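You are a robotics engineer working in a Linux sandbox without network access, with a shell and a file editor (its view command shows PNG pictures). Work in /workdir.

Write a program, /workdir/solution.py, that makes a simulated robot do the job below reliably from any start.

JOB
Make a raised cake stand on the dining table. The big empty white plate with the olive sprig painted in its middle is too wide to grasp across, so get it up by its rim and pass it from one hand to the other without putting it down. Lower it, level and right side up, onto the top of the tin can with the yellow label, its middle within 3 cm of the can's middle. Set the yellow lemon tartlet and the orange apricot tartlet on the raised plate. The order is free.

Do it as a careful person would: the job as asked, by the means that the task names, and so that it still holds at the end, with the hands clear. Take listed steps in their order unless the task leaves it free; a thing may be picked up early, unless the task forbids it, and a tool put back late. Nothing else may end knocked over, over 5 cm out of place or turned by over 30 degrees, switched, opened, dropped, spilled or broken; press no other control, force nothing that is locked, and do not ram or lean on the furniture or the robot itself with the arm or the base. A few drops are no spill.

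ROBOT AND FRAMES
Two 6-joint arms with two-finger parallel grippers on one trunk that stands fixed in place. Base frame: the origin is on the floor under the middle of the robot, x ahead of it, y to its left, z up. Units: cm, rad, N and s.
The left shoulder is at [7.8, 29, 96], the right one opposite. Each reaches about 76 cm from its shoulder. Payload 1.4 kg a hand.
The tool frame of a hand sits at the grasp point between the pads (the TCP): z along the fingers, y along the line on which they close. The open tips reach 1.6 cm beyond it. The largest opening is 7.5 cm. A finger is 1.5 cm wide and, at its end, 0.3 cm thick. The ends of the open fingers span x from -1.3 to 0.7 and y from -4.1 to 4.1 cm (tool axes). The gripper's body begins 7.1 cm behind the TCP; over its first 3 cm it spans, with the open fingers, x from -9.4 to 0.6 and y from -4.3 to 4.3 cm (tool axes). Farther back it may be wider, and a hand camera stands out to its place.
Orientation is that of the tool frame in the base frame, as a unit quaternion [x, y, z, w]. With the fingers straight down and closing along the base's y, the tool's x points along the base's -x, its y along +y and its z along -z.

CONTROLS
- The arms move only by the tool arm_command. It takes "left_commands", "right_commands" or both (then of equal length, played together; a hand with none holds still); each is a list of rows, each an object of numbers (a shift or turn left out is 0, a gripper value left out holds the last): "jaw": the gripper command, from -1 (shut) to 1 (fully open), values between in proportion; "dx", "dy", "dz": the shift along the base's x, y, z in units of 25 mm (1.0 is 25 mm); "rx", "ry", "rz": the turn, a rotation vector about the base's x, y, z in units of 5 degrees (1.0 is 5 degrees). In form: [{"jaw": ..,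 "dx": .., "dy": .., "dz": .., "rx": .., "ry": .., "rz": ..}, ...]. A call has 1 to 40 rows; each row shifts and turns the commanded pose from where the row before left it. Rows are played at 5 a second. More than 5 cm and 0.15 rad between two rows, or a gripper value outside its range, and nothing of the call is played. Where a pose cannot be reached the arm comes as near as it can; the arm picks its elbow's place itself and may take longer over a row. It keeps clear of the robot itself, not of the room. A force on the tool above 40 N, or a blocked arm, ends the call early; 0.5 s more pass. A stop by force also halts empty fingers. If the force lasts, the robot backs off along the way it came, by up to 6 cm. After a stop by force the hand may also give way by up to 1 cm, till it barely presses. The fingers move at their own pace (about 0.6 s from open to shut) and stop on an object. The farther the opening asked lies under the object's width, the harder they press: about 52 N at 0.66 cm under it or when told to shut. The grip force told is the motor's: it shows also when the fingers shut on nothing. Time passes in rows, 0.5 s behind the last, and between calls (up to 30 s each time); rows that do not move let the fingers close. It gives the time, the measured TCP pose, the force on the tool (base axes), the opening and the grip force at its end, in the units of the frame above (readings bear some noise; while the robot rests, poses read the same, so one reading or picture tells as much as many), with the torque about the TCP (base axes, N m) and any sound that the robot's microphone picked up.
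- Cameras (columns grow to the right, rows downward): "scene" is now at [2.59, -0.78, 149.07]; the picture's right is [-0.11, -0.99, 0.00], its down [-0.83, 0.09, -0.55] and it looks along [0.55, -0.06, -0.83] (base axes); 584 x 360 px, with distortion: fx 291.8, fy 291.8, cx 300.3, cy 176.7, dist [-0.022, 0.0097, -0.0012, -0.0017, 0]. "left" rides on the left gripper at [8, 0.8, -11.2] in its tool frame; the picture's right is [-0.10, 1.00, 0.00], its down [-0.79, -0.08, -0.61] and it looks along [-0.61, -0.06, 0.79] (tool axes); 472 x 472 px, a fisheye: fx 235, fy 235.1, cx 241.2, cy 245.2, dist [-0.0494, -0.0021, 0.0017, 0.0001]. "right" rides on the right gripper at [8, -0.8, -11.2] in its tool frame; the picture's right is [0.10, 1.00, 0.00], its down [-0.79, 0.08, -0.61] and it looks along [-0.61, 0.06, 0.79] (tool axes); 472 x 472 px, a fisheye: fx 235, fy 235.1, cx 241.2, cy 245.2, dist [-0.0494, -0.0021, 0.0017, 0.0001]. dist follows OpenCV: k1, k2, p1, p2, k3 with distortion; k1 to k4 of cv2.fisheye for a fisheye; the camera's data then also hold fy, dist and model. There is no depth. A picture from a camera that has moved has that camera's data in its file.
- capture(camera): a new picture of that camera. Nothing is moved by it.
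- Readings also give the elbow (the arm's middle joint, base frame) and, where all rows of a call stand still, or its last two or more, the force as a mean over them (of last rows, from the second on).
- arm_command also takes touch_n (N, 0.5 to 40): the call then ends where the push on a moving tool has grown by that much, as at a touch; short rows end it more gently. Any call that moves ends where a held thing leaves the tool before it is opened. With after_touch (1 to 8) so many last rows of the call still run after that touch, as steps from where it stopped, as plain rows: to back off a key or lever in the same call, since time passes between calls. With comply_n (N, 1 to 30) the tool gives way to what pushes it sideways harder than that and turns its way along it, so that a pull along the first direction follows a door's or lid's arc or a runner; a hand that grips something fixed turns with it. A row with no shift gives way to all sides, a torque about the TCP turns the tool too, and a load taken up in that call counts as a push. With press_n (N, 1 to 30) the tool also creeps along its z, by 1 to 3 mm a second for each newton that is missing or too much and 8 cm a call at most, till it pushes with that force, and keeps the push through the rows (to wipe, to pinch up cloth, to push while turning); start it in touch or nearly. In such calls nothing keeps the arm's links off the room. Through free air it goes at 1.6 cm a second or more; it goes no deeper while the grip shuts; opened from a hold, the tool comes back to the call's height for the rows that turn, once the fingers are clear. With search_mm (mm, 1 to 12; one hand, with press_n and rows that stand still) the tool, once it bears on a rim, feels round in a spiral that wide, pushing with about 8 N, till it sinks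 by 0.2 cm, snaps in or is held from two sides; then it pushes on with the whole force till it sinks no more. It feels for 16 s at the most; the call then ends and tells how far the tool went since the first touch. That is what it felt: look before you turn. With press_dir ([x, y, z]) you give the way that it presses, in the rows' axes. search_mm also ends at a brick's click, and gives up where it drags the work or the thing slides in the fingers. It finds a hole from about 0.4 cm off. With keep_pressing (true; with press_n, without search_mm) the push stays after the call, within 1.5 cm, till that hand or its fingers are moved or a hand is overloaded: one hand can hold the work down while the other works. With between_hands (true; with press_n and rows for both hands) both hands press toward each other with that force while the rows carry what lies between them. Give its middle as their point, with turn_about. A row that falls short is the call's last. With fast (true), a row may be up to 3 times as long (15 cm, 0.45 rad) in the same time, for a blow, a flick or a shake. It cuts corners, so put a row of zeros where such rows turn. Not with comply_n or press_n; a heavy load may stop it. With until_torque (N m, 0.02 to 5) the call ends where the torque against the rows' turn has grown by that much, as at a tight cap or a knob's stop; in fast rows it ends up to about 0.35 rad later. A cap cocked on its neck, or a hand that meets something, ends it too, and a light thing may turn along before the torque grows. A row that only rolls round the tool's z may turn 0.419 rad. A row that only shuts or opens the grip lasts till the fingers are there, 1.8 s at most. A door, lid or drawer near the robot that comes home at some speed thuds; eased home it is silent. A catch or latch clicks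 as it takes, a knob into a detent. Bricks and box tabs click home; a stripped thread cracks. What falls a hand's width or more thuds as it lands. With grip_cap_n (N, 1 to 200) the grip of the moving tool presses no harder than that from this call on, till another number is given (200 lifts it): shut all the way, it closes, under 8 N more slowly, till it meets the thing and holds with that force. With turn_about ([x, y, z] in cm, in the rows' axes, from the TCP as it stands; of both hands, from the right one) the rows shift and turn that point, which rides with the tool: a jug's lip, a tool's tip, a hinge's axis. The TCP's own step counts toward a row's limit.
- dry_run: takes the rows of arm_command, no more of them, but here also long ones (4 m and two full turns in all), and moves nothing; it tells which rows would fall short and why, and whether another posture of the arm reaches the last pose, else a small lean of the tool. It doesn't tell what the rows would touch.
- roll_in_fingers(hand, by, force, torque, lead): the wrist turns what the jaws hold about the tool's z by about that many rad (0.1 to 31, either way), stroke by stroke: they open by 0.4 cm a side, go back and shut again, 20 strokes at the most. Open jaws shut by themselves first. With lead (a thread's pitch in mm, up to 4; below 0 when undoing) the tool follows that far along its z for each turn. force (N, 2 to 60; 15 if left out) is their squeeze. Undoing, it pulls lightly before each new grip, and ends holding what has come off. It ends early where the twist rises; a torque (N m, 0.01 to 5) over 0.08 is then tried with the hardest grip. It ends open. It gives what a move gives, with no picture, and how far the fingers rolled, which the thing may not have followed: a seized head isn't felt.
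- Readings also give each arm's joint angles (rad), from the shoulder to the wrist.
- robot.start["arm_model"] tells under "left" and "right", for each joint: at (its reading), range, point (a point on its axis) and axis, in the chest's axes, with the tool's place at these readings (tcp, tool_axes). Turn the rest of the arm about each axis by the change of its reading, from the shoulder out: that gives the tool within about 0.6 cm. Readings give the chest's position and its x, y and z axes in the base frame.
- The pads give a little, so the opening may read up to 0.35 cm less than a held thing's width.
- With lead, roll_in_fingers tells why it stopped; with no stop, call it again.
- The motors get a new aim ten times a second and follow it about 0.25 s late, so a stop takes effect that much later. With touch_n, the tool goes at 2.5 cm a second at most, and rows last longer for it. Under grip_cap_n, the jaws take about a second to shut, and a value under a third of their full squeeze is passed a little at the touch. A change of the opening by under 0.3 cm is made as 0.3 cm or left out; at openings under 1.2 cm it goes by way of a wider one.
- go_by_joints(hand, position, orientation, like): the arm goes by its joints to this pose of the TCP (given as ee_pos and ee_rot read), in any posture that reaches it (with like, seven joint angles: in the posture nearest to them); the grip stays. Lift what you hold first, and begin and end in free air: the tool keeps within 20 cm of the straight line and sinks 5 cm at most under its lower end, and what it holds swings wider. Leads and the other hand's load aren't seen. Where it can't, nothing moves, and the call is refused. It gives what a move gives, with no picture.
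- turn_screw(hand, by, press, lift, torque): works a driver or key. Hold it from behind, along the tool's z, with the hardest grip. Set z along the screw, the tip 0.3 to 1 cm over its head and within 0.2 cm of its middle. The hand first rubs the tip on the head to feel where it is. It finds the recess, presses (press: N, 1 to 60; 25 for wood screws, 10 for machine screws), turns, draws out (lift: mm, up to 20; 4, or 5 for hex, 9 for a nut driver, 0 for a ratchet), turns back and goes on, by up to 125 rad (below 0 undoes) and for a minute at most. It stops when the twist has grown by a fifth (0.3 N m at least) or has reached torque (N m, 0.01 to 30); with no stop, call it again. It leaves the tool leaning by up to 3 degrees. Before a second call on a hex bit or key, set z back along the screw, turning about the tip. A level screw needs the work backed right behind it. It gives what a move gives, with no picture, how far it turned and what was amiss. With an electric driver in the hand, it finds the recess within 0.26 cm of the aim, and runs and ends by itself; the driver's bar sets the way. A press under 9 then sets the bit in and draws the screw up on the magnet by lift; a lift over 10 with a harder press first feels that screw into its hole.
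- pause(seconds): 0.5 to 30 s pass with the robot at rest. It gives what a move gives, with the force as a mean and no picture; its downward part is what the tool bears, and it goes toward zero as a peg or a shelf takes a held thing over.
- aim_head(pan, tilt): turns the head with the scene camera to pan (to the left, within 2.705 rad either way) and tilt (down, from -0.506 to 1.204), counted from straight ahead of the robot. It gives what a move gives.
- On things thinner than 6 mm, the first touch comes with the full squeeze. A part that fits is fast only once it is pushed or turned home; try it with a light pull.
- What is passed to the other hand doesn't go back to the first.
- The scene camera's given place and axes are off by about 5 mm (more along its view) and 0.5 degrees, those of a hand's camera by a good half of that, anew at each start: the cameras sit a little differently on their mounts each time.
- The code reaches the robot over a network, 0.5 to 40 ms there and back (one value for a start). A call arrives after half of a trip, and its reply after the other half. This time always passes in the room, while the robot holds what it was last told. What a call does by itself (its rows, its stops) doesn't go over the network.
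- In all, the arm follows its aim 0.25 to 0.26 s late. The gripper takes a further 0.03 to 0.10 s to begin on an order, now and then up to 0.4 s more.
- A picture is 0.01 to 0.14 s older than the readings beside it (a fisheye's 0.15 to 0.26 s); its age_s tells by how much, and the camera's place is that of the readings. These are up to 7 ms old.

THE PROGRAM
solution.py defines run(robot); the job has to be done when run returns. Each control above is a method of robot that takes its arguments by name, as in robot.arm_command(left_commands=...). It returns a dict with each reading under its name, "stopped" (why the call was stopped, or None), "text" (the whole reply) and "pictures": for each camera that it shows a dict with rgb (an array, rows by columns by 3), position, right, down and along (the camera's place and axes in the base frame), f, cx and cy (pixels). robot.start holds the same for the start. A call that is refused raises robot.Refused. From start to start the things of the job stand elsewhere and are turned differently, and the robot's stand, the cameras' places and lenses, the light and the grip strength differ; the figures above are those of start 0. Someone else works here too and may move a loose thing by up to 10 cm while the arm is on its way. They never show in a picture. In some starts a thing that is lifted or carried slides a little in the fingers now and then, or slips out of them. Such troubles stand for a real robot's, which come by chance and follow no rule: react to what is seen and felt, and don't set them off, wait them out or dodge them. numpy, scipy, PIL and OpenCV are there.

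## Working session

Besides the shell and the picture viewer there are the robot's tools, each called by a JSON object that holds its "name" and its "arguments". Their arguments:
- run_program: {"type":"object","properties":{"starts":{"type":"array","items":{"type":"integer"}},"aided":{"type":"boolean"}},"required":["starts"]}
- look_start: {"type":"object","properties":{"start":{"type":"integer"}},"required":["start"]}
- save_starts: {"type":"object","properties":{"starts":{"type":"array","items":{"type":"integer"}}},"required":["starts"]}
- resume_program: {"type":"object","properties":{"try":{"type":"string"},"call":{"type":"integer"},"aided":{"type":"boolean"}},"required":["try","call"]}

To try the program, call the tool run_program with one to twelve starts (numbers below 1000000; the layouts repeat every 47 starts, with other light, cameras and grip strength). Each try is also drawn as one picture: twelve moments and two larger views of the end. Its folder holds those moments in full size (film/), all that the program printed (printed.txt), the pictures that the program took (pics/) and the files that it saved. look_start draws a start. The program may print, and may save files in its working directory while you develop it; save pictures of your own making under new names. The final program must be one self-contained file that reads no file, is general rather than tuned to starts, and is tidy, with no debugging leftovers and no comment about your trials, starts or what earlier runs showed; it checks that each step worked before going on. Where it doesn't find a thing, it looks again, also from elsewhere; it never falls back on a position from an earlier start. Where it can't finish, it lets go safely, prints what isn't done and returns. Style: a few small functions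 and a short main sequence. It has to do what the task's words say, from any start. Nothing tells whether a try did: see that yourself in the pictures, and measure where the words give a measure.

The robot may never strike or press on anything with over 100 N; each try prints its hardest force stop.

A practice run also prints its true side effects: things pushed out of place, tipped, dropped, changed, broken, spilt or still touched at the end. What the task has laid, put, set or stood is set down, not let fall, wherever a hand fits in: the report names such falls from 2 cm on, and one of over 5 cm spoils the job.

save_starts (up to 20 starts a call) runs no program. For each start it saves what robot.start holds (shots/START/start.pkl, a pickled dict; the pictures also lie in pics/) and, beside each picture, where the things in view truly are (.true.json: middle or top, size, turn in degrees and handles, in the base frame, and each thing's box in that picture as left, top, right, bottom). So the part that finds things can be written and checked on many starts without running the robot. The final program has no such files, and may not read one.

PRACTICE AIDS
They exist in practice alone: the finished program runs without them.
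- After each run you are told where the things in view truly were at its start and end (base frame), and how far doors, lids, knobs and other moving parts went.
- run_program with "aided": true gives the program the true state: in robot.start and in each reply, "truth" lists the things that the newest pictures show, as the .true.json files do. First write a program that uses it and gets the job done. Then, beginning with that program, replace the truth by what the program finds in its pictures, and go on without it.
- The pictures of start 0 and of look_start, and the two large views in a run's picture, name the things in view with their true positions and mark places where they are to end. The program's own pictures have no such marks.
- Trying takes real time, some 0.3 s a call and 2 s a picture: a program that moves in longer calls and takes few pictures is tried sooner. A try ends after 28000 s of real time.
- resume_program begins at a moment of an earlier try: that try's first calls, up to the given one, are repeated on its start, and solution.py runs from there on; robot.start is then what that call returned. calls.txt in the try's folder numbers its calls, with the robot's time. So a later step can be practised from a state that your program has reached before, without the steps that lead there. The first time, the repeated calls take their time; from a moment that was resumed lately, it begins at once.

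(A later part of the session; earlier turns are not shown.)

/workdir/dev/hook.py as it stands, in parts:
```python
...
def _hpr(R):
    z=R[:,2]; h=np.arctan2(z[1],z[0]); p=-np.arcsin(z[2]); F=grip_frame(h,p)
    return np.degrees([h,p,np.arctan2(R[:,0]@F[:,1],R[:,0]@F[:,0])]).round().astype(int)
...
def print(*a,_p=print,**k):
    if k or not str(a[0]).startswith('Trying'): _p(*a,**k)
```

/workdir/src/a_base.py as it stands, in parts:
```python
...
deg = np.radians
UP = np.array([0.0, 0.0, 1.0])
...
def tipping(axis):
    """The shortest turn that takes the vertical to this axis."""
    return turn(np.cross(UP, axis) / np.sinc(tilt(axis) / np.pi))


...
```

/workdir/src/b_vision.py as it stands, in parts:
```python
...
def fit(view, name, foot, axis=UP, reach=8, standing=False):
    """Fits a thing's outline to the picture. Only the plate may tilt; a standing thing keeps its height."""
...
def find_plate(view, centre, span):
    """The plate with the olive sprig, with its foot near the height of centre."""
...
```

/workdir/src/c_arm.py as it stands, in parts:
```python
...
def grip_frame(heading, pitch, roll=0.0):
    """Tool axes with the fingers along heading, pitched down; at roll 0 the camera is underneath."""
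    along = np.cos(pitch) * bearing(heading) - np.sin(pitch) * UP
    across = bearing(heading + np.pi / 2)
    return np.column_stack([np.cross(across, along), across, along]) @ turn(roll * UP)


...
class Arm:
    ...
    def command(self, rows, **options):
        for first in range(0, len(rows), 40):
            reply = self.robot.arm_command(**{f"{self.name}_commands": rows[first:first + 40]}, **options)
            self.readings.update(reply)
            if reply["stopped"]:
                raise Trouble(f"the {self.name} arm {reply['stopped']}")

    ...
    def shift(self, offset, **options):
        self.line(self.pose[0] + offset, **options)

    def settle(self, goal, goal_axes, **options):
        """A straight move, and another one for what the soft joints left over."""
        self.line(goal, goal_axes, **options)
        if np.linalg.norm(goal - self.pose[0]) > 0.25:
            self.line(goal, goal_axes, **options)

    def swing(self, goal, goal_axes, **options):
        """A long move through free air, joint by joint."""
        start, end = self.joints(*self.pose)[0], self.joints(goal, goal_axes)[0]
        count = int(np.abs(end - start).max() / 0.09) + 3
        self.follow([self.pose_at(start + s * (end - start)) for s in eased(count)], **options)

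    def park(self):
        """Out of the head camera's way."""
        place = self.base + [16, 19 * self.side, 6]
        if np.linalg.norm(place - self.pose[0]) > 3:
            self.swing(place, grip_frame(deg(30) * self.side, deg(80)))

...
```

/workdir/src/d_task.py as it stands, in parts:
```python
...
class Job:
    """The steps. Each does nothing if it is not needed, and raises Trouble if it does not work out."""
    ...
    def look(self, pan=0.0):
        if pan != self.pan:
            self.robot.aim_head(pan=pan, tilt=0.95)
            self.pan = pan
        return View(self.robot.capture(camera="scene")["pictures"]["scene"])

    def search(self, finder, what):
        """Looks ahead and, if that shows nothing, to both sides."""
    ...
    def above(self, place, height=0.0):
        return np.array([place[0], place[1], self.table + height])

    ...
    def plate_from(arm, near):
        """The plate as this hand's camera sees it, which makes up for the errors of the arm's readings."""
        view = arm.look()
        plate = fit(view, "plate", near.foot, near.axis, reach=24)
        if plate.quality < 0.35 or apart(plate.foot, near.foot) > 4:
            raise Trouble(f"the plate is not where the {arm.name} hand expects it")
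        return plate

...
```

```bash
cd /workdir && ls runs | tail -30 && ls runs/016_start8 && cut -c1-200 runs/016_start8/log.txt | grep -v "fit " | sed -n 1,175p
```

```text
007_start0
008_start0
009_start1
009_start10
009_start12
009_start19
009_start2
009_start27
009_start28
009_start29
009_start3
009_start31
009_start43
009_start6
010_start0
011_start0
012_start0
013_start0
014_start0
015_start0
016_start1
016_start2
016_start3
016_start4
016_start5
016_start6
016_start7
016_start8
017_start3
018_start3
calls.txt
film
film.png
log.txt
pics
printed.txt
shots.pkl
solution.py
#1  t5 l [ 22.   49.1 102. ] [30 80  0] F[1 2 2] g7.5 0N 
#2  t7 r [ 22.  -49.1 102. ] [-32  80  -2] F[ 3 -2  2] g7.5 0N 
#4 search:530<lift_plate:630 PIC0 scene [din [ 53.  -37.2  76.5] 0] [can [59.4 -7.2 76.5] 0] [lem [59.8 20.3 76.5] 0] [apr [68.3 17.5 76.5] 0]
#5 scoop:598<lift_plate:634 t12 r [ 35.3 -45.8  89.5] [26 23 87] F[0 1 2] g3.05 0N 
#6 scoop:599<lift_plate:634 PIC1 right
#7 scoop:601<lift_plate:634 t14 r [ 38.2 -44.3  82.1] [27 24 89] F[-1  0  1] g3.05 0N 
#8 scoop:601<lift_plate:634 t16 r [ 38.2 -44.2  81.7] [27 25 89] F[-2  0  1] g3.05 0N 
#9 scoop:602<lift_plate:634 PIC2 right
#10 scoop:601<lift_plate:634 t17 r [ 39.7 -43.7  80.1] [26 26 88] F[-1  0  2] g3.05 0N 
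#11 scoop:601<lift_plate:634 t18 r [ 39.8 -43.5  79.8] [27 26 88] F[-2  0  2] g3.05 0N 
#12 scoop:602<lift_plate:634 PIC3 right
#13 scoop:610<lift_plate:634 t20 r [ 41.6 -42.4  79.2] [27 26 89] F[-3  2  3] g3.05 0N 
#14 scoop:610<lift_plate:634 t21 r [ 41.9 -42.8  79.2] [27 25 88] F[-2  2  2] g3.05 0N 
#15 scoop:611<lift_plate:634 t23 r [ 44.4 -41.5  79. ] [26 26 89] F[-5  0  3] g3.05 0N 
#16 scoop:612<lift_plate:634 PIC4 right [din [ 54.2 -36.5  76.5] 0]
#17 pinch:591<lift_plate:635 t25 r [ 44.8 -41.5  79.6] [27 24 89] F[-1 -1  2] g0.36 56N 
#18 lift_plate:637 t29 r [ 46.5 -40.3  83.2] [25 17 91] F[ 2 -1 -7] g0.29 56N 
#19 carry:579<lift_plate:639 PIC5 scene [din [ 56.8 -35.3  81. ] 4]
#20 carry:586<lift_plate:639 t32 r [ 42.2 -40.4  94.8] [17 13 88] F[ 3 -3 -9] g0.29 56N 
#21 carry:587<lift_plate:639 PIC6 scene [din [ 53.  -36.5  93.4] 2]
#22 carry:586<lift_plate:639 t33 r [ 42.2 -40.7  94.6] [15 13 90] F[ 1 -1 -5] g0.29 56N 
#23 carry:587<lift_plate:639 PIC7 scene [din [ 53.1 -37.1  93.2] 1]
#24 serve:742 PIC8 scene
      on plate [] [0.04, 0.03, 0.02]
#25 carry:579<serve:745 PIC9 scene
#26 spot_tartlet:691<pick_tartlet:707 PIC10 scene
#27 pick_tartlet:710<serve:746 t38 l [54.1 21.2 97.7] [-10  46   0] F[-4  2 -1] g7.5 0N 
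#28 pick_tartlet:712<serve:746 t40 l [56.7 20.5 91.2] [-11  45   0] F[0 0 2] g7.5 0N 
#29 pick_tartlet:712<serve:746 t41 l [56.4 20.6 90.5] [-11  46   0] F[1 0 1] g7.5 0N 
#30 pick_tartlet:713<serve:746 PIC11 left
#31 pick_tartlet:712<serve:746 t43 l [56.8 20.7 84.3] [-10  46   0] F[ 0 -1  2] g7.5 0N 
#32 pick_tartlet:713<serve:746 PIC12 left
#33 pick_tartlet:718<serve:746 t45 l [58.1 20.8 78.4] [-10  47   0] F[-8  1  3] g7.5 0N 
#34 pick_tartlet:718<serve:746 t47 l [58.8 20.9 78.8] [-10  46   0] F[-4  1  2] g7.5 0N 
#35 pick_tartlet:719<serve:746 t52 l [58.8 20.9 78.8] [-11  46   0] F[-2  0  2] g4.22 6N 
#36 pick_tartlet:723<serve:746 t55 l [57.6 21.1 82.6] [-11  46   0] F[ 2 -1  0] g1.32 0N stopped in row 5 (left hand): the held thing left the tool; the commanded pose is now the measured one
!!!! TROUBLE the left arm stopped in row 5 (left hand): the held thing left the tool; the commanded pose is now the measured one
#37 withdraw:756<clear_hands:768 t57 l [57.6 21.1 82.6] [-11  46   0] F[0 0 0] g5.82 0N 
#38 withdraw:760<clear_hands:768 t60 l [ 51.4  22.2 103. ] [-11  47   0] F[ 0  0 -3] g5.82 0N 
#39 withdraw:762<clear_hands:768 t65 l [ 22.1  49.2 102.7] [31 79  1] F[2 2 2] g5.82 0N 
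#40 serve:742 PIC13 scene [din [ 52.6 -37.7  89.6] 7] [lem [60.1 20.6 76.5] 0]
      on plate [] [0.04, 0.03, 0.02]
#41 carry:579<serve:745 PIC14 scene
#42 carry:586<serve:745 t67 r [ 42.  -40.6  93.5] [14 14 91] F[-1  0 -6] g0.29 55N 
#43 carry:587<serve:745 PIC15 scene [din [ 53.  -37.4  91.8] 2]
#44 carry:586<serve:745 t68 r [ 41.9 -40.5  94.3] [16 13 90] F[ 0  1 -8] g0.29 56N 
#45 carry:587<serve:745 PIC16 scene [din [ 52.9 -36.9  92.9] 0]
#46 spot_tartlet:691<pick_tartlet:707 PIC17 scene
#47 pick_tartlet:710<serve:746 t73 l [53.7 21.2 97.7] [-11  46   0] F[-5  2 -1] g7.5 0N 
#48 pick_tartlet:712<serve:746 t75 l [56.7 20.4 91.2] [-11  45   0] F[-1  0  1] g7.5 0N 
#49 pick_tartlet:712<serve:746 t76 l [56.4 20.5 90.4] [-10  46   0] F[-1  1  1] g7.5 0N 
#50 pick_tartlet:713<serve:746 PIC18 left
#51 pick_tartlet:712<serve:746 t78 l [57.2 21.  84.3] [-10  46   0] F[0 0 2] g7.5 0N 
#52 pick_tartlet:713<serve:746 PIC19 left
#53 pick_tartlet:718<serve:746 t80 l [58.5 21.2 78.4] [-11  47   0] F[-4  0  2] g7.5 0N 
#54 pick_tartlet:718<serve:746 t81 l [58.9 21.2 78.7] [-11  46   0] F[-4  1  1] g7.5 0N 
#55 pick_tartlet:719<serve:746 t89 l [59.2 21.1 79. ] [-11  45   0] F[-3  0  1] g0.06 0N 
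!!!! TROUBLE the fingers missed the lemon tartlet
#56 withdraw:756<clear_hands:768 t91 l [59.2 21.1 79. ] [-11  45   0] F[-1  0  1] g5.76 0N 
#57 withdraw:760<clear_hands:768 t95 l [ 51.7  22.6 102.7] [-11  46   0] F[-1  0 -3] g5.76 0N 
#58 withdraw:762<clear_hands:768 t100 l [ 22.4  49.3 102.9] [30 79  0] F[4 1 3] g5.76 0N 
#59 serve:742 PIC20 scene [lem [62.2 20.4 76.5] 0]
      on plate [] [0.04, 0.03, 0.03]
#60 carry:579<serve:745 PIC21 scene
#61 spot_tartlet:691<pick_tartlet:707 PIC22 scene
#62 spot_tartlet:697<pick_tartlet:707 t105 l [ 49.3  23.9 100.3] [-35  51  -1] F[-4  0 -1] g7.46 0N 
#63 spot_tartlet:698<pick_tartlet:707 PIC23 left
#64 pick_tartlet:710<serve:746 t107 l [55.7 21.9 97.7] [-10  45   1] F[-2  1  1] g7.46 0N 
#65 pick_tartlet:712<serve:746 t109 l [57.6 21.4 90.3] [-9 46  0] F[0 1 2] g7.46 0N 
#66 pick_tartlet:712<serve:746 t110 l [57.5 21.4 90.1] [-9 46  0] F[-1  0  2] g7.46 0N 
#67 pick_tartlet:713<serve:746 PIC24 left
#68 pick_tartlet:712<serve:746 t112 l [58.9 21.1 84. ] [-9 47  0] F[-1  1  1] g7.46 0N 
#69 pick_tartlet:712<serve:746 t113 l [59. 21. 84.] [-9 46  0] F[-4  2  1] g7.46 0N 
#70 pick_tartlet:713<serve:746 PIC25 left
#71 pick_tartlet:718<serve:746 t115 l [60.7 20.7 79.1] [-9 46  0] F[-4  0  2] g7.46 0N 
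#72 pick_tartlet:719<serve:746 t122 l [61.  20.6 79.3] [-9 45  0] F[-3  1  1] g0.0 16N 
!!!! TROUBLE the fingers missed the lemon tartlet
#73 withdraw:756<clear_hands:768 t125 l [61.  20.6 79.3] [-9 45  0] F[-3  1  2] g5.8 0N 
#74 withdraw:760<clear_hands:768 t129 l [ 53.7  21.9 102.7] [-10  47   0] F[-1  1 -3] g5.8 0N 
#75 withdraw:762<clear_hands:768 t134 l [ 22.1  49.1 102.8] [31 79  1] F[ 0 -1 -1] g5.8 0N 
#76 serve:742 PIC26 scene [lem [63.9 20.3 76.5] 0]
      on plate [] [0.04, 0.04, 0.03]
#77 carry:579<serve:745 PIC27 scene
#78 spot_tartlet:691<pick_tartlet:707 PIC28 scene
#79 pick_tartlet:710<serve:746 t139 l [58.4 22.5 97.8] [-28  47   0] F[-6  0 -1] g7.5 0N 
#80 pick_tartlet:712<serve:746 t140 l [61.1 21.4 91.2] [-28  45   1] F[0 1 2] g7.5 0N 
#81 pick_tartlet:712<serve:746 t142 l [60.7 21.5 90.3] [-28  46   0] F[0 0 2] g7.5 0N 
#82 pick_tartlet:713<serve:746 PIC29 left
#83 pick_tartlet:712<serve:746 t143 l [61.3 21.5 84.5] [-28  46   0] F[ 0 -1  2] g7.5 0N 
#84 pick_tartlet:712<serve:746 t144 l [61.2 21.6 84.1] [-28  46   0] F[4 0 2] g7.5 0N 
#85 pick_tartlet:713<serve:746 PIC30 left
#86 pick_tartlet:718<serve:746 t147 l [62.4 21.3 78.4] [-28  47  -1] F[-4  1  2] g7.5 0N 
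#87 pick_tartlet:718<serve:746 t148 l [63.2 21.  78.9] [-28  46   0] F[-2  1  1] g7.5 0N 
#88 pick_tartlet:719<serve:746 t153 l [63.3 21.  79. ] [-27  45   1] F[-4  0  2] g4.22 6N 
#89 pick_tartlet:723<serve:746 t154 l [61.8 21.4 82.4] [-28  47   0] F[2 0 0] g3.11 0N stopped in row 5 (left hand): the held thing left the tool; the commanded pose is now the measured one
!!!! TROUBLE the left arm stopped in row 5 (left hand): the held thing left the tool; the commanded pose is now the measured one
#90 place_tartlet:729<serve:747 t158 l [ 39.8  18.3 103.2] [-33  47   0] F[ 1  0 -2] g0.0 29N 
#91 carry:579<place_tartlet:730 PIC31 scene [din [ 52.5 -37.6  89.5] 7] [lem [64.1 20.7 76.5] 0]
#92 carry:586<place_tartlet:730 t165 r [46.9 -9.4 94. ] [60  9 94] F[-4 -1 -3] g0.3 56N 
#93 carry:587<place_tartlet:730 PIC32 scene [din [53.2  0.6 92.5] 2]
#94 carry:586<place_tartlet:730 t166 r [46.9 -9.7 94.5] [63  9 92] F[-4  1 -4] g0.3 56N 
#95 carry:587<place_tartlet:730 PIC33 scene [din [52.3  1.  93.1] 1]
#96 place_tartlet:731<serve:747 PIC34 scene
      on plate [] [0.05, 0.03, 0.03]
#97 place_tartlet:733<serve:747 t169 l [ 51.    5.5 105. ] [-33  45   0] F[-4  3 -2] g0.0 29N 
#98 place_tartlet:733<serve:747 t170 l [ 51.    5.5 104.1] [-33  46   0] F[-4  2 -2] g0.0 29N 
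#99 place_tartlet:734<serve:747 PIC35 left
#100 place_tartlet:733<serve:747 t172 l [52.4  5.6 99.8] [-33  46   0] F[0 0 1] g0.0 29N 
#101 place_tartlet:733<serve:747 t173 l [52.3  5.8 98.6] [-33  46   0] F[ 3 -2  2] g0.0 29N 
#102 place_tartlet:734<serve:747 PIC36 left
#103 place_tartlet:735<serve:747 t175 l [53.4  5.4 96.7] [-33  46   0] F[-1  0  0] g0.0 30N 
#104 place_tartlet:735<serve:747 t176 l [53.3  5.5 96.3] [-33  46   0] F[1 0 2] g0.0 29N 
#105 withdraw:756<place_tartlet:736 t178 l [53.3  5.5 96.2] [-33  46   0] F[-1  1  1] g5.8 0N 
#106 withdraw:760<place_tartlet:736 t180 l [ 51.5   6.8 102.5] [-33  47  -1] F[-1  0 -2] g5.8 0N 
#107 withdraw:762<place_tartlet:736 t186 l [ 22.3  49.3 103. ] [30 79  0] F[3 2 1] g5.8 0N 
#108 serve:742 PIC37 scene [din [52.3  1.  93. ] 1]
      on plate [] [0.05, 0.03, 0.03]
#109 carry:579<serve:745 PIC38 scene
#110 carry:586<serve:745 t193 r [ 41.4 -40.9  94.2] [16 12 86] F[-1  2 -5] g0.32 56N 
#111 carry:587<serve:745 PIC39 scene [din [ 52.9 -37.9  92.4] 5]
#112 carry:586<serve:745 t195 r [ 41.6 -41.   95. ] [20  8 90] F[ 0 -1  2] g0.0 38N stopped in row 4 (right hand): the force on the tool passed its limit at 40 N (the readings are from after the stop)
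!!!! TROUBLE the right arm stopped in row 4 (right hand): the force on the tool passed its limit at 40 N (the readings are from after the stop); the commanded pose is now the measured one
#113 withdraw:756<clear_hands:768 t197 r [ 41.6 -41.   95. ] [20  8 90] F[-2  0  1] g5.0 0N 
#114 withdraw:758<clear_hands:768 t200 r [ 34.3 -43.3  95.6] [20  9 91] F[ 1  1 -2] g5.0 0N 
#115 withdraw:760<clear_hands:768 t202 r [ 31.9 -44.3 103.9] [20  9 91] F[ 2  0 -2] g5.0 0N 
#116 withdraw:762<clear_hands:768 t207 r [ 22.  -48.9 102.3] [-25  80   5] F[ 0  0 -2] g5.0 0N 
#117 search:530<lift_plate:630 PIC40 scene [din [ 47.2 -38.5  76.5] 0]
#118 scoop:598<lift_plate:634 t211 r [ 28.5 -45.5  89.8] [21 24 87] F[0 0 1] g3.0 0N 
#119 scoop:599<lift_plate:634 PIC41 right
#120 scoop:601<lift_plate:634 t213 r [ 31.8 -44.1  82.2] [21 24 88] F[-1 -1  3] g3.0 0N 
#121 scoop:601<lift_plate:634 t214 r [ 31.7 -43.8  81.7] [22 26 89] F[-1  1 -1] g3.0 0N 
#122 scoop:602<lift_plate:634 PIC42 right
#123 scoop:601<lift_plate:634 t216 r [ 33.5 -43.6  80. ] [21 25 88] F[-1  0  2] g3.0 0N 
#124 scoop:602<lift_plate:634 PIC43 right
#125 scoop:610<lift_plate:634 t217 r [ 35.5 -42.9  79.4] [22 26 88] F[-1 -1  2] g3.0 0N 
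#126 scoop:611<lift_plate:634 t220 r [ 38.1 -41.6  78.5] [21 27 89] F[-3  0  2] g3.01 1N 
#127 scoop:612<lift_plate:634 PIC44 right [din [ 48.1 -38.1  76.5] 0]
#128 pinch:591<lift_plate:635 t221 r [ 38.7 -41.7  79.8] [22 23 89] F[-2 -2  2] g0.35 56N 
#129 lift_plate:637 t225 r [ 39.6 -41.1  83. ] [20 18 92] F[ 0 -2 -7] g0.32 56N 
#130 carry:579<lift_plate:639 PIC45 scene [din [ 50.1 -37.8  80.8] 5]
#131 carry:586<lift_plate:639 t228 r [ 36.8 -40.8  94.5] [14 13 90] F[ 2 -1 -7] g0.32 56N 
#132 carry:587<lift_plate:639 PIC46 scene [din [ 47.5 -38.2  93.3] 2]
#133 serve:742 PIC47 scene
      on plate [] [0.05, 0.04, 0.03]
#134 carry:579<serve:745 PIC48 scene
#135 spot_tartlet:691<pick_tartlet:707 PIC49 scene
#136 pick_tartlet:710<serve:746 t233 l [58.4 22.7 98. ] [-27  46   0] F[-3  1  0] g7.5 0N 
#137 pick_tartlet:712<serve:746 t235 l [61.  21.6 91. ] [-28  45   0] F[-1  1  2] g7.5 0N 
#138 pick_tartlet:712<serve:746 t236 l [60.8 21.5 90.5] [-28  46   0] F[-3  1  1] g7.5 0N 
#139 pick_tartlet:713<serve:746 PIC50 left
#140 pick_tartlet:712<serve:746 t238 l [61.4 21.8 84.6] [-28  46   0] F[0 0 2] g7.5 0N 
#141 pick_tartlet:712<serve:746 t239 l [61.4 21.9 84.3] [-28  46   0] F[0 0 2] g7.5 0N 
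#142 pick_tartlet:713<serve:746 PIC51 left [din [ 47.5 -38.2  93.2] 2]
#143 pick_tartlet:718<serve:746 t241 l [62.7 21.7 78.2] [-28  47   0] F[-5  1  1] g7.5 0N 
#144 pick_tartlet:718<serve:746 t242 l [63.3 21.6 78.5] [-28  46   0] F[-5  0  2] g7.5 0N 
#145 pick_tartlet:719<serve:746 t248 l [63.5 21.6 78.7] [-28  45   0] F[-4  0  1] g4.24 7N 
#146 pick_tartlet:723<serve:746 t251 l [58.6 24.  94. ] [-29  47  -1] F[-1 -1 -2] g4.24 6N 
#147 place_tartlet:729<serve:747 t254 l [ 40.4  18.3 105.3] [-33  45   1] F[ 4 -1  2] g4.24 6N 
#148 carry:579<place_tartlet:730 PIC52 scene [lem [ 41.2  17.6 103.1] 1]
#149 carry:586<place_tartlet:730 t261 r [47.  -8.8 94.8] [64  8 94] F[-5 -1 -5] g0.34 56N 
#150 carry:587<place_tartlet:730 PIC53 scene [din [51.8  1.  94.2] 4]
#151 carry:586<place_tartlet:730 t262 r [47.3 -9.2 93.4] [62 12 93] F[ 0  1 -9] g0.34 56N 
#152 carry:587<place_tartlet:730 PIC54 scene [din [52.4  0.4 91.9] 2]
#153 carry:586<place_tartlet:730 t264 r [47.6 -9.3 94.8] [60 12 91] F[ 3  0 -8] g0.34 57N 
#154 carry:587<place_tartlet:730 PIC55 scene [din [52.9  0.2 93.4] 1]
#155 place_tartlet:731<serve:747 PIC56 scene
      on plate [] [0.05, 0.04, 0.04]
#156 place_tartlet:733<serve:747 t267 l [ 51.2   5.  104.2] [-33  46   0] F[-5  3 -3] g4.22 6N 
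#157 place_tartlet:733<serve:747 t268 l [ 51.5   4.7 104.1] [-33  46   0] F[-5  4 -3] g4.22 6N 
#158 place_tartlet:734<serve:747 PIC57 left [lem [ 52.4   4.  101.7] 3]
#159 place_tartlet:733<serve:747 t270 l [52.9  4.7 99.7] [-33  46   0] F[-2  0  2] g4.22 6N 
#160 place_tartlet:733<serve:747 t271 l [53.   4.9 99.1] [-33  46   0] F[-3  1 -1] g4.22 6N 
#161 place_tartlet:734<serve:747 PIC58 left [lem [53.8  4.1 96.7] 3]
#162 place_tartlet:735<serve:747 t273 l [54.   4.6 96.7] [-33  46   0] F[-3  1  0] g4.22 6N 
#163 place_tartlet:735<serve:747 t274 l [54.1  4.6 96.5] [-33  46   0] F[-4  1  0] g4.22 6N 
```

```bash
cd /workdir && cat dev/inhand.py && python3 dev/inhand.py 016_start8 016_start3 2>&1 | cut -c1-160 | head -70; cat dev/mont.py; ls dev
```

```text
from tv import *
for run in sys.argv[1:]:
    S=load(run+'/..' if 0 else run) if 0 else pickle.load(open(f'/workdir/runs/{run}/shots.pkl','rb')); out=[]; last=None
    for i,s in enumerate(S):
        t=[t for t in s['truth'] or [] if t['name'].startswith('din')]
        if not t or s['cam']!='scene': continue
        st=s['state']
        for h in ('left','right'):
            if 0.1<st[h+'_finger_gap']<1.2:
                p=np.array(st[h+'_ee_pos']); R=Rotation.from_quat(st[h+'_ee_rot']).as_matrix(); c=np.array(t[0]['centre'])
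                hd=np.degrees(np.arctan2(R[1,2],R[0,2])); v=(h[0],round(float(apart(c,p)),1),round(t[0]['yaw']-hd),st[h+'_finger_gap'])
                if last is None or v[0]!=last[0] or abs(v[1]-last[1])>.35 or abs(v[2]-last[2])>2 or abs(v[3]-last[3])>.05:
                    out.append(f"{s['tag'].split()[0]} t{st['clock']:.0f} {v[0]} r{v[1]} y{v[2]} g{v[3]}"); last=v
                break
    print(run,' | '.join(out))
016_start8 #19 t29 r r11.4 y53 g0.29 | #93 t165 r r11.9 y48 g0.3 | #130 t225 r r11.0 y42 g0.32 | #217 t366 l r10.0 y167 g0.32 | #243 t406 r r55.9 y129 g1.12
016_start3 #19 t29 r r11.3 y-19 g0.31 | #56 t88 r r11.5 y-18 g0.43 | #62 t97 r r11.1 y-16 g0.46 | #77 t126 r r11.1 y-17 g0.52 | #79 t128 r r8.8 y-20 g0.91 | #99
import sys,pickle,cv2,numpy as np,glob
def load(run):
    f=glob.glob(f'/workdir/runs/{run}*/**/shots.pkl',recursive=True)
    return pickle.load(open(f[0],'rb'))
def mont(ims,cols,path='/workdir/dev/v.png'):
    H=max(i.shape[0] for i in ims); W=max(i.shape[1] for i in ims)
    rows=(len(ims)+cols-1)//cols
    m=np.zeros((rows*H,cols*W,3),np.uint8)
    for k,i in enumerate(ims): m[k//cols*H:k//cols*H+i.shape[0],k%cols*W:k%cols*W+i.shape[1]]=i
    cv2.imwrite(path,m[...,::-1])
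def label(im,t):
    im=np.ascontiguousarray(im.copy()); cv2.putText(im,t,(4,14),0,.5,(0,0,0),3); cv2.putText(im,t,(4,14),0,.5,(0,255,255),1); return im
if __name__=='__main__':
    S=load(sys.argv[1]); idx=[int(a) for a in sys.argv[2:]] or range(len(S))
    ims=[]
    for i in idx:
        s=S[i]; im=s['pic']['rgb']
        if s['cam']=='scene': im=im[:,56:528]
        ims.append(label(im,f"{i} {s['cam']} {s['tag']}"))
    mont(ims,3)
cam.py
e2.py
e3.py
e4.py
e5.py
e6.py
e7.py
hook.py
ik.py
inhand.py
kin.py
lib.py
lib2.py
lib3.py
m0.png
m1.png
m2.png
m3.png
m4.png
m5.png
mont.py
plate.py
rep.py
summ.py
t1.py
t2.py
t3.py
t4.py
t5.py
t6.py
t7.py
t8.py
tv.py
tv2.py
tv3.py
v.png
```

View /workdir/start0/pics/000_scene.png

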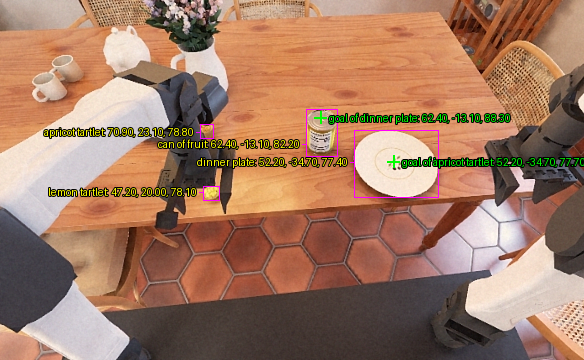

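```bash
cd /workdir && cat > dev/x.sh <<'E'
#!/bin/sh
# experiment: src code + given run()
cd /workdir; cat src/a_base.py src/b_vision.py src/c_arm.py src/d_task.py "$1" dev/hook.py > solution.py
E
chmod +x dev/x.sh
cat > dev/x1.py <<'E'

def run(robot):
    job=Job(robot); job.left.park(); job.right.park(); arm=job.left
    seen,view=job.search(lambda view: find_plate(view, job.above((55, -10)), 50), "plate")
    job.table=seen.foot[2]; h=deg(-68); P=job.above((52,-16),0)
    arm.swing(P+14*UP,grip_frame(h,deg(25),deg(-90)),gap=7.5)
    plate=job.plate_from(arm,seen)
    for gap in (7.5,3.0):
      for roll in (-90,):
        for pitch in (30,24,19,14,9,4):
            A=grip_frame(h,deg(pitch),deg(roll))
            arm.settle(P+(gap/2+2.5+(pitch<16)*1.5)*UP,A,gap=gap)
            try:
                for _ in range(2): arm.command([{}]*12,press_n=2,press_dir=[0,0,-1])
                plate=fit(arm.look(),'plate',plate.foot,plate.axis,reach=24)
                p,R=arm.pose; L=tipping(plate.axis).T
                print(gap,roll,pitch,'read z',round(p[2]-job.table,2),_hpr(R),'cam z',round((L@(p-plate.foot))[2],2),_hpr(L@R),round(plate.quality,2))
            except Trouble as e: print(e)
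            arm.shift(3*UP)
E
dev/x.sh dev/x1.py
```

```text
(no output)
```

{"name": "run_program", "arguments": {"starts": [8], "aided": true}}

```text
start 8: the program ran to its end; ended at 133 s after 72 calls; force stops 0; side effects: fruit can tipped; fruit can was pushed out of place; picture: runs/019_start8/film.png
truly, at the start (base frame, cm): dinner plate middle [53.0, -37.2, 77.4], turned 78.0 degrees; can of fruit middle [59.4, -7.2, 82.2], turned -124.0 degrees; lemon tartlet middle [59.8, 20.3, 78.1], turned 28.0 degrees; apricot tartlet middle [68.3, 17.5, 78.8], turned -19.0 degrees
truly, at the end (base frame, cm): dinner plate middle [53.0, -37.2, 77.4], turned 78.0 degrees; can of fruit middle [64.4, -11.7, 80.7], turned -131.0 degrees; lemon tartlet middle [59.8, 20.3, 78.1], turned 28.0 degrees; apricot tartlet middle [68.3, 17.5, 78.8], turned -19.0 degrees
7.5 -90 30 read z 13.24 [-66  23 -84] cam z 14.24 [-65  21 -81] 0.91
7.5 -90 24 read z 12.66 [-69  28 -93] cam z 13.46 [-67  27 -89] 0.82
7.5 -90 19 read z 3.72 [-67  16 -88] cam z 4.09 [-66  17 -83] 0.67
7.5 -90 14 read z 4.2 [-68  12 -89] cam z 4.29 [-67  11 -84] 0.67
7.5 -90 9 read z 4.75 [-68   7 -89] cam z 3.79 [-67   4 -82] 0.53
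7.5 -90 4 read z 5.22 [-68   3 -89] cam z 4.39 [-68   0 -82] 0.52
3.0 -90 30 read z 3.01 [-67  27 -87] cam z 2.33 [-64  25 -81] 0.52
3.0 -90 24 read z 2.59 [-67  20 -87] cam z 2.06 [-66  18 -82] 0.66
3.0 -90 19 read z 1.61 [-68  16 -88] cam z 0.62 [-68  13 -87] 0.62
3.0 -90 14 read z 1.99 [-68  12 -89] cam z 0.77 [-67   7 -86] 0.77
3.0 -90 9 read z 2.72 [-68   6 -89] cam z 1.84 [-68   2 -86] 0.77
3.0 -90 4 read z 3.21 [-68   2 -89] cam z 2.49 [-68  -2 -86] 0.82
```

View /workdir/runs/019_start8/film.png

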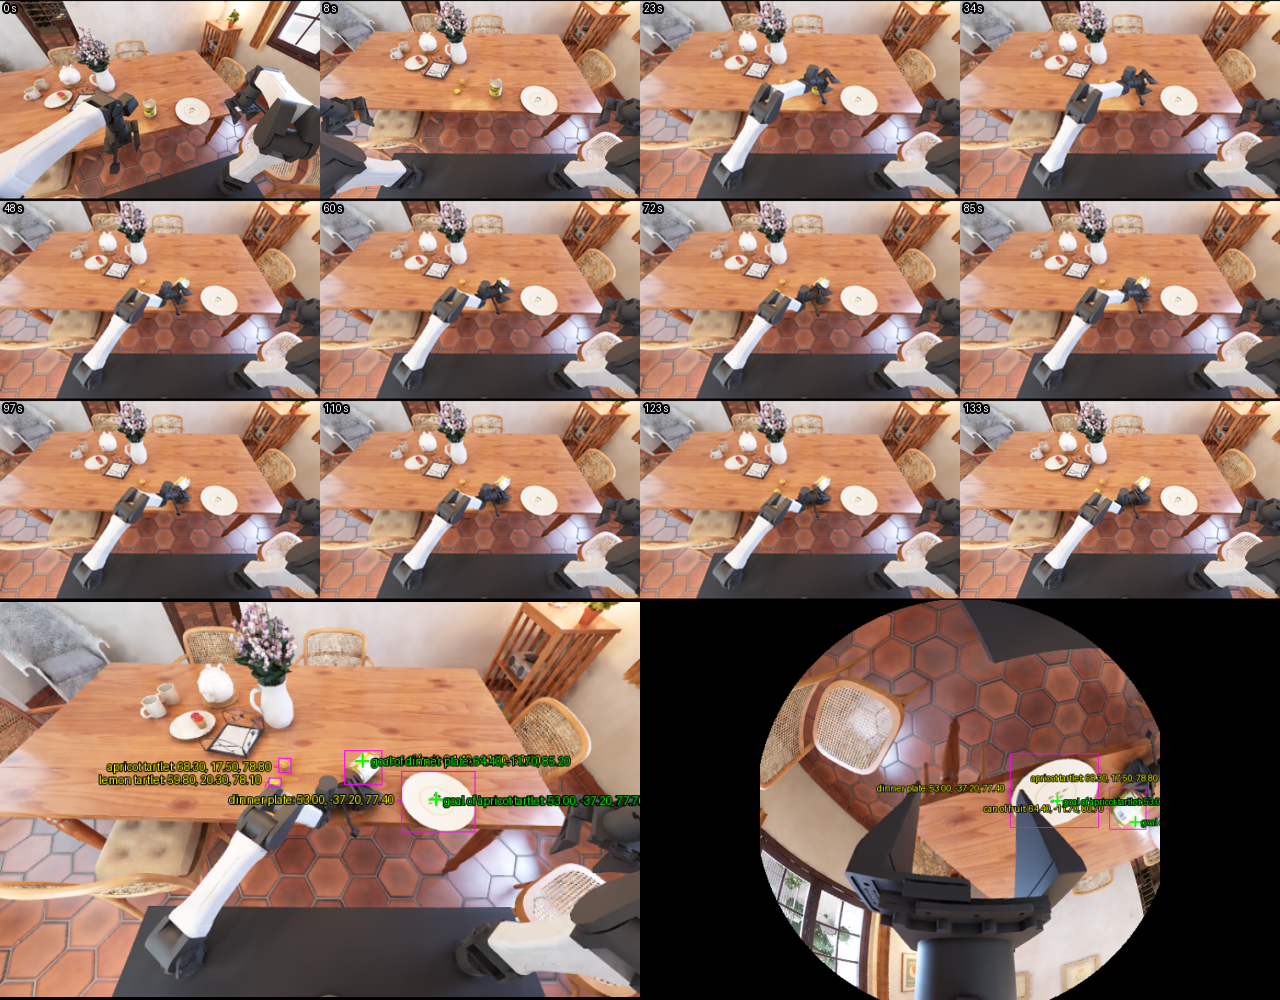

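```bash
cd /workdir && grep -v "fit " runs/019_start8/log.txt | cut -c1-140 | sed -n 1,80p
```

```text
#1  t5 l [ 22.   49.1 102. ] [30 80  0] F[2 2 2] g7.5 0N 
#2  t7 r [ 22.  -49.1 101.9] [-31  81  -2] F[ 3 -2  2] g7.5 0N 
#4 search:530 PIC0 scene [din [ 53.  -37.2  76.5] 0] [can [59.4 -7.2 76.5] 0] [lem [59.8 20.3 76.5] 0] [apr [68.3 17.5 76.5] 0]
#5  t15 l [ 52.  -15.8  91.6] [-67  25 -90] F[-4  4  1] g7.5 0N 
#6  PIC1 left [can [59.4 -7.3 76.5] 0]
#7  t18 l [ 53.5 -17.6  91.2] [-67  20 -85] F[-7  4 11] g7.43 0N 
#8  t20 l [ 54.5 -18.2  90.6] [-66  20 -83] F[-9  6 19] g7.36 0N 
#9  t23 l [ 54.1 -18.1  90.6] [-66  21 -83] F[ 6 -4  9] g7.4 0N 
#10  t26 l [ 53.6 -17.8  90.6] [-66  23 -84] F[ 3 -4  8] g7.4 0N 
#11  PIC2 left [can [60.9 -8.9 76.8] 4]
#12  t27 l [ 52.4 -17.   90.7] [-68  28 -88] F[ 4 -5  6] g7.43 0N 
#13  t29 l [ 53.5 -17.4  91. ] [-68  16 -84] F[-7  3 18] g7.36 0N 
#14  t31 l [ 54.9 -18.2  90. ] [-67  13 -82] F[-10   4  24] g7.3 0N 
#15  t34 l [ 53.  -17.1  90.7] [-68  20 -87] F[-2 -1 15] g7.36 0N 
#16  t37 l [ 51.6 -15.2  90.1] [-69  28 -93] F[-1 -1 13] g7.4 0N 
#17  PIC3 left [can [60.4 -8.5 77.8] 30]
#18  t38 l [ 48.7 -12.3  84.5] [ -74   42 -106] F[ 2 -1  1] g7.5 0N 
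#19  t41 l [ 52.2 -15.6  82.8] [-67  21 -91] F[-6  4  3] g7.5 0N 
#20  t42 l [ 52.1 -15.8  83.1] [-68  20 -91] F[-2  2  2] g7.5 0N 
#21  t45 l [ 52.4 -16.1  82.2] [-67  17 -89] F[-10   6   7] g7.5 0N 
#22  t48 l [ 52.5 -16.2  81.1] [-67  16 -88] F[-7  5  5] g7.48 0N 
#23  PIC4 left [can [ 63.2 -10.7  75. ] 90]
#24  t50 l [ 52.1 -15.9  81.4] [-68  19 -89] F[ 4 -2 -3] g7.5 0N 
#25  t51 l [ 52.  -16.2  85.1] [-68  14 -90] F[ 5 -3 -3] g7.5 0N 
#26  t54 l [ 51.9 -16.2  83. ] [-68  14 -90] F[-8  6  5] g7.5 0N 
#27  t57 l [ 52.2 -16.5  81.6] [-68  12 -89] F[-5  4  5] g7.48 0N 
#28  PIC5 left
#29  t58 l [ 51.8 -16.2  82. ] [-69  14 -90] F[ 4 -2 -4] g7.5 0N 
#30  t60 l [ 52.  -16.1  85.1] [-68   9 -90] F[ 3 -3 -3] g7.5 0N 
#31  t63 l [ 52.  -16.1  82.8] [-68   9 -89] F[-5  3  4] g7.5 0N 
#32  t66 l [ 52.2 -16.3  82.2] [-68   7 -89] F[-6  4  7] g7.48 0N 
#33  PIC6 left
#34  t67 l [ 51.8 -16.1  82.2] [-68   9 -90] F[ 4 -3 -4] g7.5 0N 
#35  t69 l [ 52.1 -16.1  85.1] [-68   5 -90] F[-2  0 -1] g7.5 0N 
#36  t72 l [ 52.2 -16.2  83.1] [-68   4 -89] F[-4  2  4] g7.5 0N 
#37  t75 l [ 52.3 -16.3  82.6] [-68   3 -89] F[-6  5  6] g7.48 0N 
#38  PIC7 left [can [ 63.4 -10.9  75. ] 90]
#39  t76 l [ 52.  -16.1  83.4] [-68   4 -90] F[ 6 -4 -5] g7.5 0N 
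#40  t78 l [ 52.1 -15.6  80.9] [-68  30 -90] F[-1  0 -2] g3.05 0N 
#41  t80 l [ 52.  -15.9  81.3] [-68  30 -90] F[ 0  0 -2] g3.05 0N 
#42  t82 l [ 52.5 -16.3  80.9] [-67  29 -88] F[-6  5  4] g3.05 0N 
#43  t86 l [ 52.8 -16.6  80.4] [-67  27 -87] F[-5  5  4] g3.05 0N 
#44  PIC8 left [can [ 63.9 -11.3  75. ] 90]
#45  t87 l [ 52.2 -16.1  80.2] [-68  30 -89] F[ 5 -3 -3] g3.05 0N 
#46  t88 l [ 51.9 -16.1  81.4] [-68  25 -90] F[ 4 -4 -2] g3.05 0N 
#47  t91 l [ 52.1 -16.3  80.2] [-68  23 -89] F[-5  3  3] g3.05 1N 
#48  t94 l [ 52.5 -16.7  80. ] [-67  20 -87] F[-4  2  5] g3.06 1N 
#49  PIC9 left
#50  t96 l [ 51.8 -16.2  80.2] [-68  23 -89] F[ 5 -3 -3] g3.05 0N 
#51  t97 l [ 52.  -15.9  81. ] [-68  20 -91] F[ 5 -3 -3] g3.05 0N 
#52  t98 l [ 52.1 -16.   81.4] [-68  19 -90] F[ 4 -3 -2] g3.05 0N 
#53  t101 l [ 52.4 -16.3  80. ] [-68  17 -89] F[-5  4  4] g3.05 0N 
#54  t104 l [ 52.5 -16.4  79. ] [-68  16 -88] F[-5  4  7] g3.04 0N 
#55  PIC10 left [can [ 64.4 -11.7  75. ] 90]
#56  t105 l [ 51.9 -15.9  79.1] [-68  18 -90] F[ 3 -3 -4] g3.05 0N 
#57  t107 l [ 52.2 -16.   82.8] [-68  15 -90] F[ 5 -3 -3] g3.05 0N 
#58  t110 l [ 52.4 -16.1  80.5] [-68  14 -90] F[-5  2  3] g3.05 0N 
#59  t113 l [ 52.5 -16.4  79.4] [-68  12 -89] F[-4  3  4] g3.04 0N 
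#60  PIC11 left
#61  t114 l [ 52.1 -16.   80. ] [-68  14 -90] F[ 7 -4 -6] g3.05 0N 
#62  t116 l [ 52.1 -16.   82.6] [-67  10 -90] F[ 4 -3 -2] g3.05 0N 
#63  t117 l [ 52.  -16.1  83.2] [-68   9 -90] F[ 3 -2 -2] g3.05 0N 
#64  t120 l [ 52.1 -16.1  80.8] [-68   8 -89] F[-6  3  4] g3.05 0N 
#65  t123 l [ 52.3 -16.4  80.1] [-68   6 -89] F[-3  2  6] g3.05 0N 
#66  PIC12 left
#67  t124 l [ 51.8 -16.   80.3] [-69   8 -90] F[ 4 -3 -5] g3.05 0N 
#68  t126 l [ 52.1 -16.   82.8] [-68   5 -90] F[ 4 -4 -3] g3.05 0N 
#69  t129 l [ 52.2 -16.2  80.7] [-68   4 -89] F[-6  3  4] g3.05 0N 
#70  t132 l [ 52.5 -16.4  80.6] [-68   2 -89] F[-4  3  6] g3.05 0N 
#71  PIC13 left
#72  t133 l [ 52.  -16.   80.7] [-68   4 -90] F[ 2 -2 -3] g3.05 0N 
```

```bash
cd /workdir
cat dev/t5.py | head -30; cat dev/tv.py; cat shots/0/pics/*scene*.true.json | head -c 1500
```

```text
exec(open('/workdir/dev/lib.py').read()+open('/workdir/dev/lib2.py').read())
for S in [(50,-5,92),(55,-5,92),(55,-10,92),(52,-12,92),(55,0,92),(48,-36,92),(52,-36,88),(55,-36,84)]:
    S=np.array(S,float); out=f'{S}'
    for h,roll,Hs in (('right',90,range(-20,130,5)),('left',-90,range(-130,20,5))):
        e={H:min(ease(h,S-r*hv(d(H))+z*UP,frame(d(H),d(13),d(roll))) for r,z in ((10,1.3),(18,3))) for H in Hs}
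        ok=[H for H in e if e[H]>.1]; b=max(e,key=e.get); out+=f' {h} {ok[:1]+ok[-1:]} best {b} {e[b]:.2f}'
    H=np.arctan2(S[1]-30,S[0]-6)
    out+=' tart '+' '.join(f"{p}:{min(ease('left',S-2*hv(H)+z*UP,frame(H,d(p))) for z in (3,12)):.2f}" for p in (32,40,48,56,64))
    print(out)
import json,glob
rows=[]
for n in range(47):
    T={}
    for f in glob.glob(f'/workdir/shots/{n}/pics/*.true.json'):
        j=json.load(open(f)); j=j if isinstance(j,list) else j.get('things',j)
        for t in j:
            if 'centre' in t: T[t['name'][:3]]=np.array(t['centre'][:2])
    rows.append(T)
dist=lambda T,a,b: round(np.linalg.norm(T[a]-(T[b] if isinstance(b,str) else b))) if a in T and (not isinstance(b,str) or b in T) else -1
for k,(a,b) in dict(canL=('can',np.array([6,30])),lemL=('lem',np.array([6,30])),aprL=('apr',np.array([6,30])),lemcan=('lem','can'),aprcan=('apr','can'),lemapr=('lem','apr'),platecan=('din','can')).items():
    print(k,sorted((dist(T,a,b),n) for n,T in enumerate(rows) if dist(T,a,b)>0)[::-1 if k.endswith('L') else 1][:9])
import sys,time; sys.path.insert(0,'/workdir/dev')
from mont import *
exec(open('/workdir/src/a_base.py').read()+open('/workdir/src/b_vision.py').read()+open('/workdir/src/c_arm.py').read())
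np.set_printoptions(precision=1, suppress=True)
def feet(truth):
    return {t['name'][:3]:np.array(t['centre'])-[0,0,t['size'][2]/2] for t in truth if 'size' in t}
KEY={'lemon':'lem','apricot':'apr','can':'can','plate':'din'}
def err(s,k,T): return 'NONE' if s is None else (f'{s.foot-T[k]} q{s.quality:.2f}' if k in T else '?')
def survey(pic,T,tag):
    t0=time.time(); v=View(pic); out=f'{tag:>4}'
    p=find_plate(v,np.array([55,-10,76.]),50); out+=' P'+err(p,'din',T)
    if p is None: print(out); return
    mid=np.array([60,5,p.foot[2]]); c=find_can(v,mid,40); out+=' C'+err(c,'can',T)
    for n in TARTLETS:
        s=find_tartlet(v,n,mid,40,c); out+=f' {n[0].upper()}'+err(s,KEY[n],T)
    a,o=find_edge(v,p.foot); out+=f' edge {np.degrees(a):.0f} in {o:.1f}'
    print(out.replace('  ',' '))
if __name__=='__main__':
  for f in sorted(glob.glob('/workdir/runs/009_*/shots.pkl')):
    S=pickle.load(open(f,'rb')); T=feet([t for s in S for t in s['truth']])
    survey(S[0]['pic'],T,f.split('start')[1].split('/')[0])
    print('     hand can',' '.join(err(find_can(View(s['pic']),T['can']+[1,1,0],12),'can',T) for s in S[1:] if 'far' in s['tag']))
{"time_s": 0.0, "things": [{"name": "dinner plate", "centre": [52.2, -34.7, 77.4], "size": [25.0, 23.8, 1.8], "yaw": -82.0, "tilt": 0, "foot_top_z": [76.5, 78.3], "box": [354, 130, 438, 197]}, {"name": "can of fruit", "centre": [62.4, -13.1, 82.2], "size": [8.5, 8.5, 11.5], "yaw": 16.0, "tilt": 0, "foot_top_z": [76.5, 88.0], "box": [306, 109, 337, 156]}, {"name": "lemon tartlet", "centre": [47.2, 20.0, 78.1], "size": [4.6, 4.6, 3.2], "yaw": -136.0, "tilt": 0, "foot_top_z": [76.5, 79.7], "box": [203, 186, 219, 200]}, {"name": "apricot tartlet", "centre": [70.9, 23.1, 78.8], "size": [4.6, 4.6, 4.6], "yaw": -56.0, "tilt": 0, "foot_top_z":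 [76.5, 81.1], "box": [200, 124, 213, 138]}]}
```

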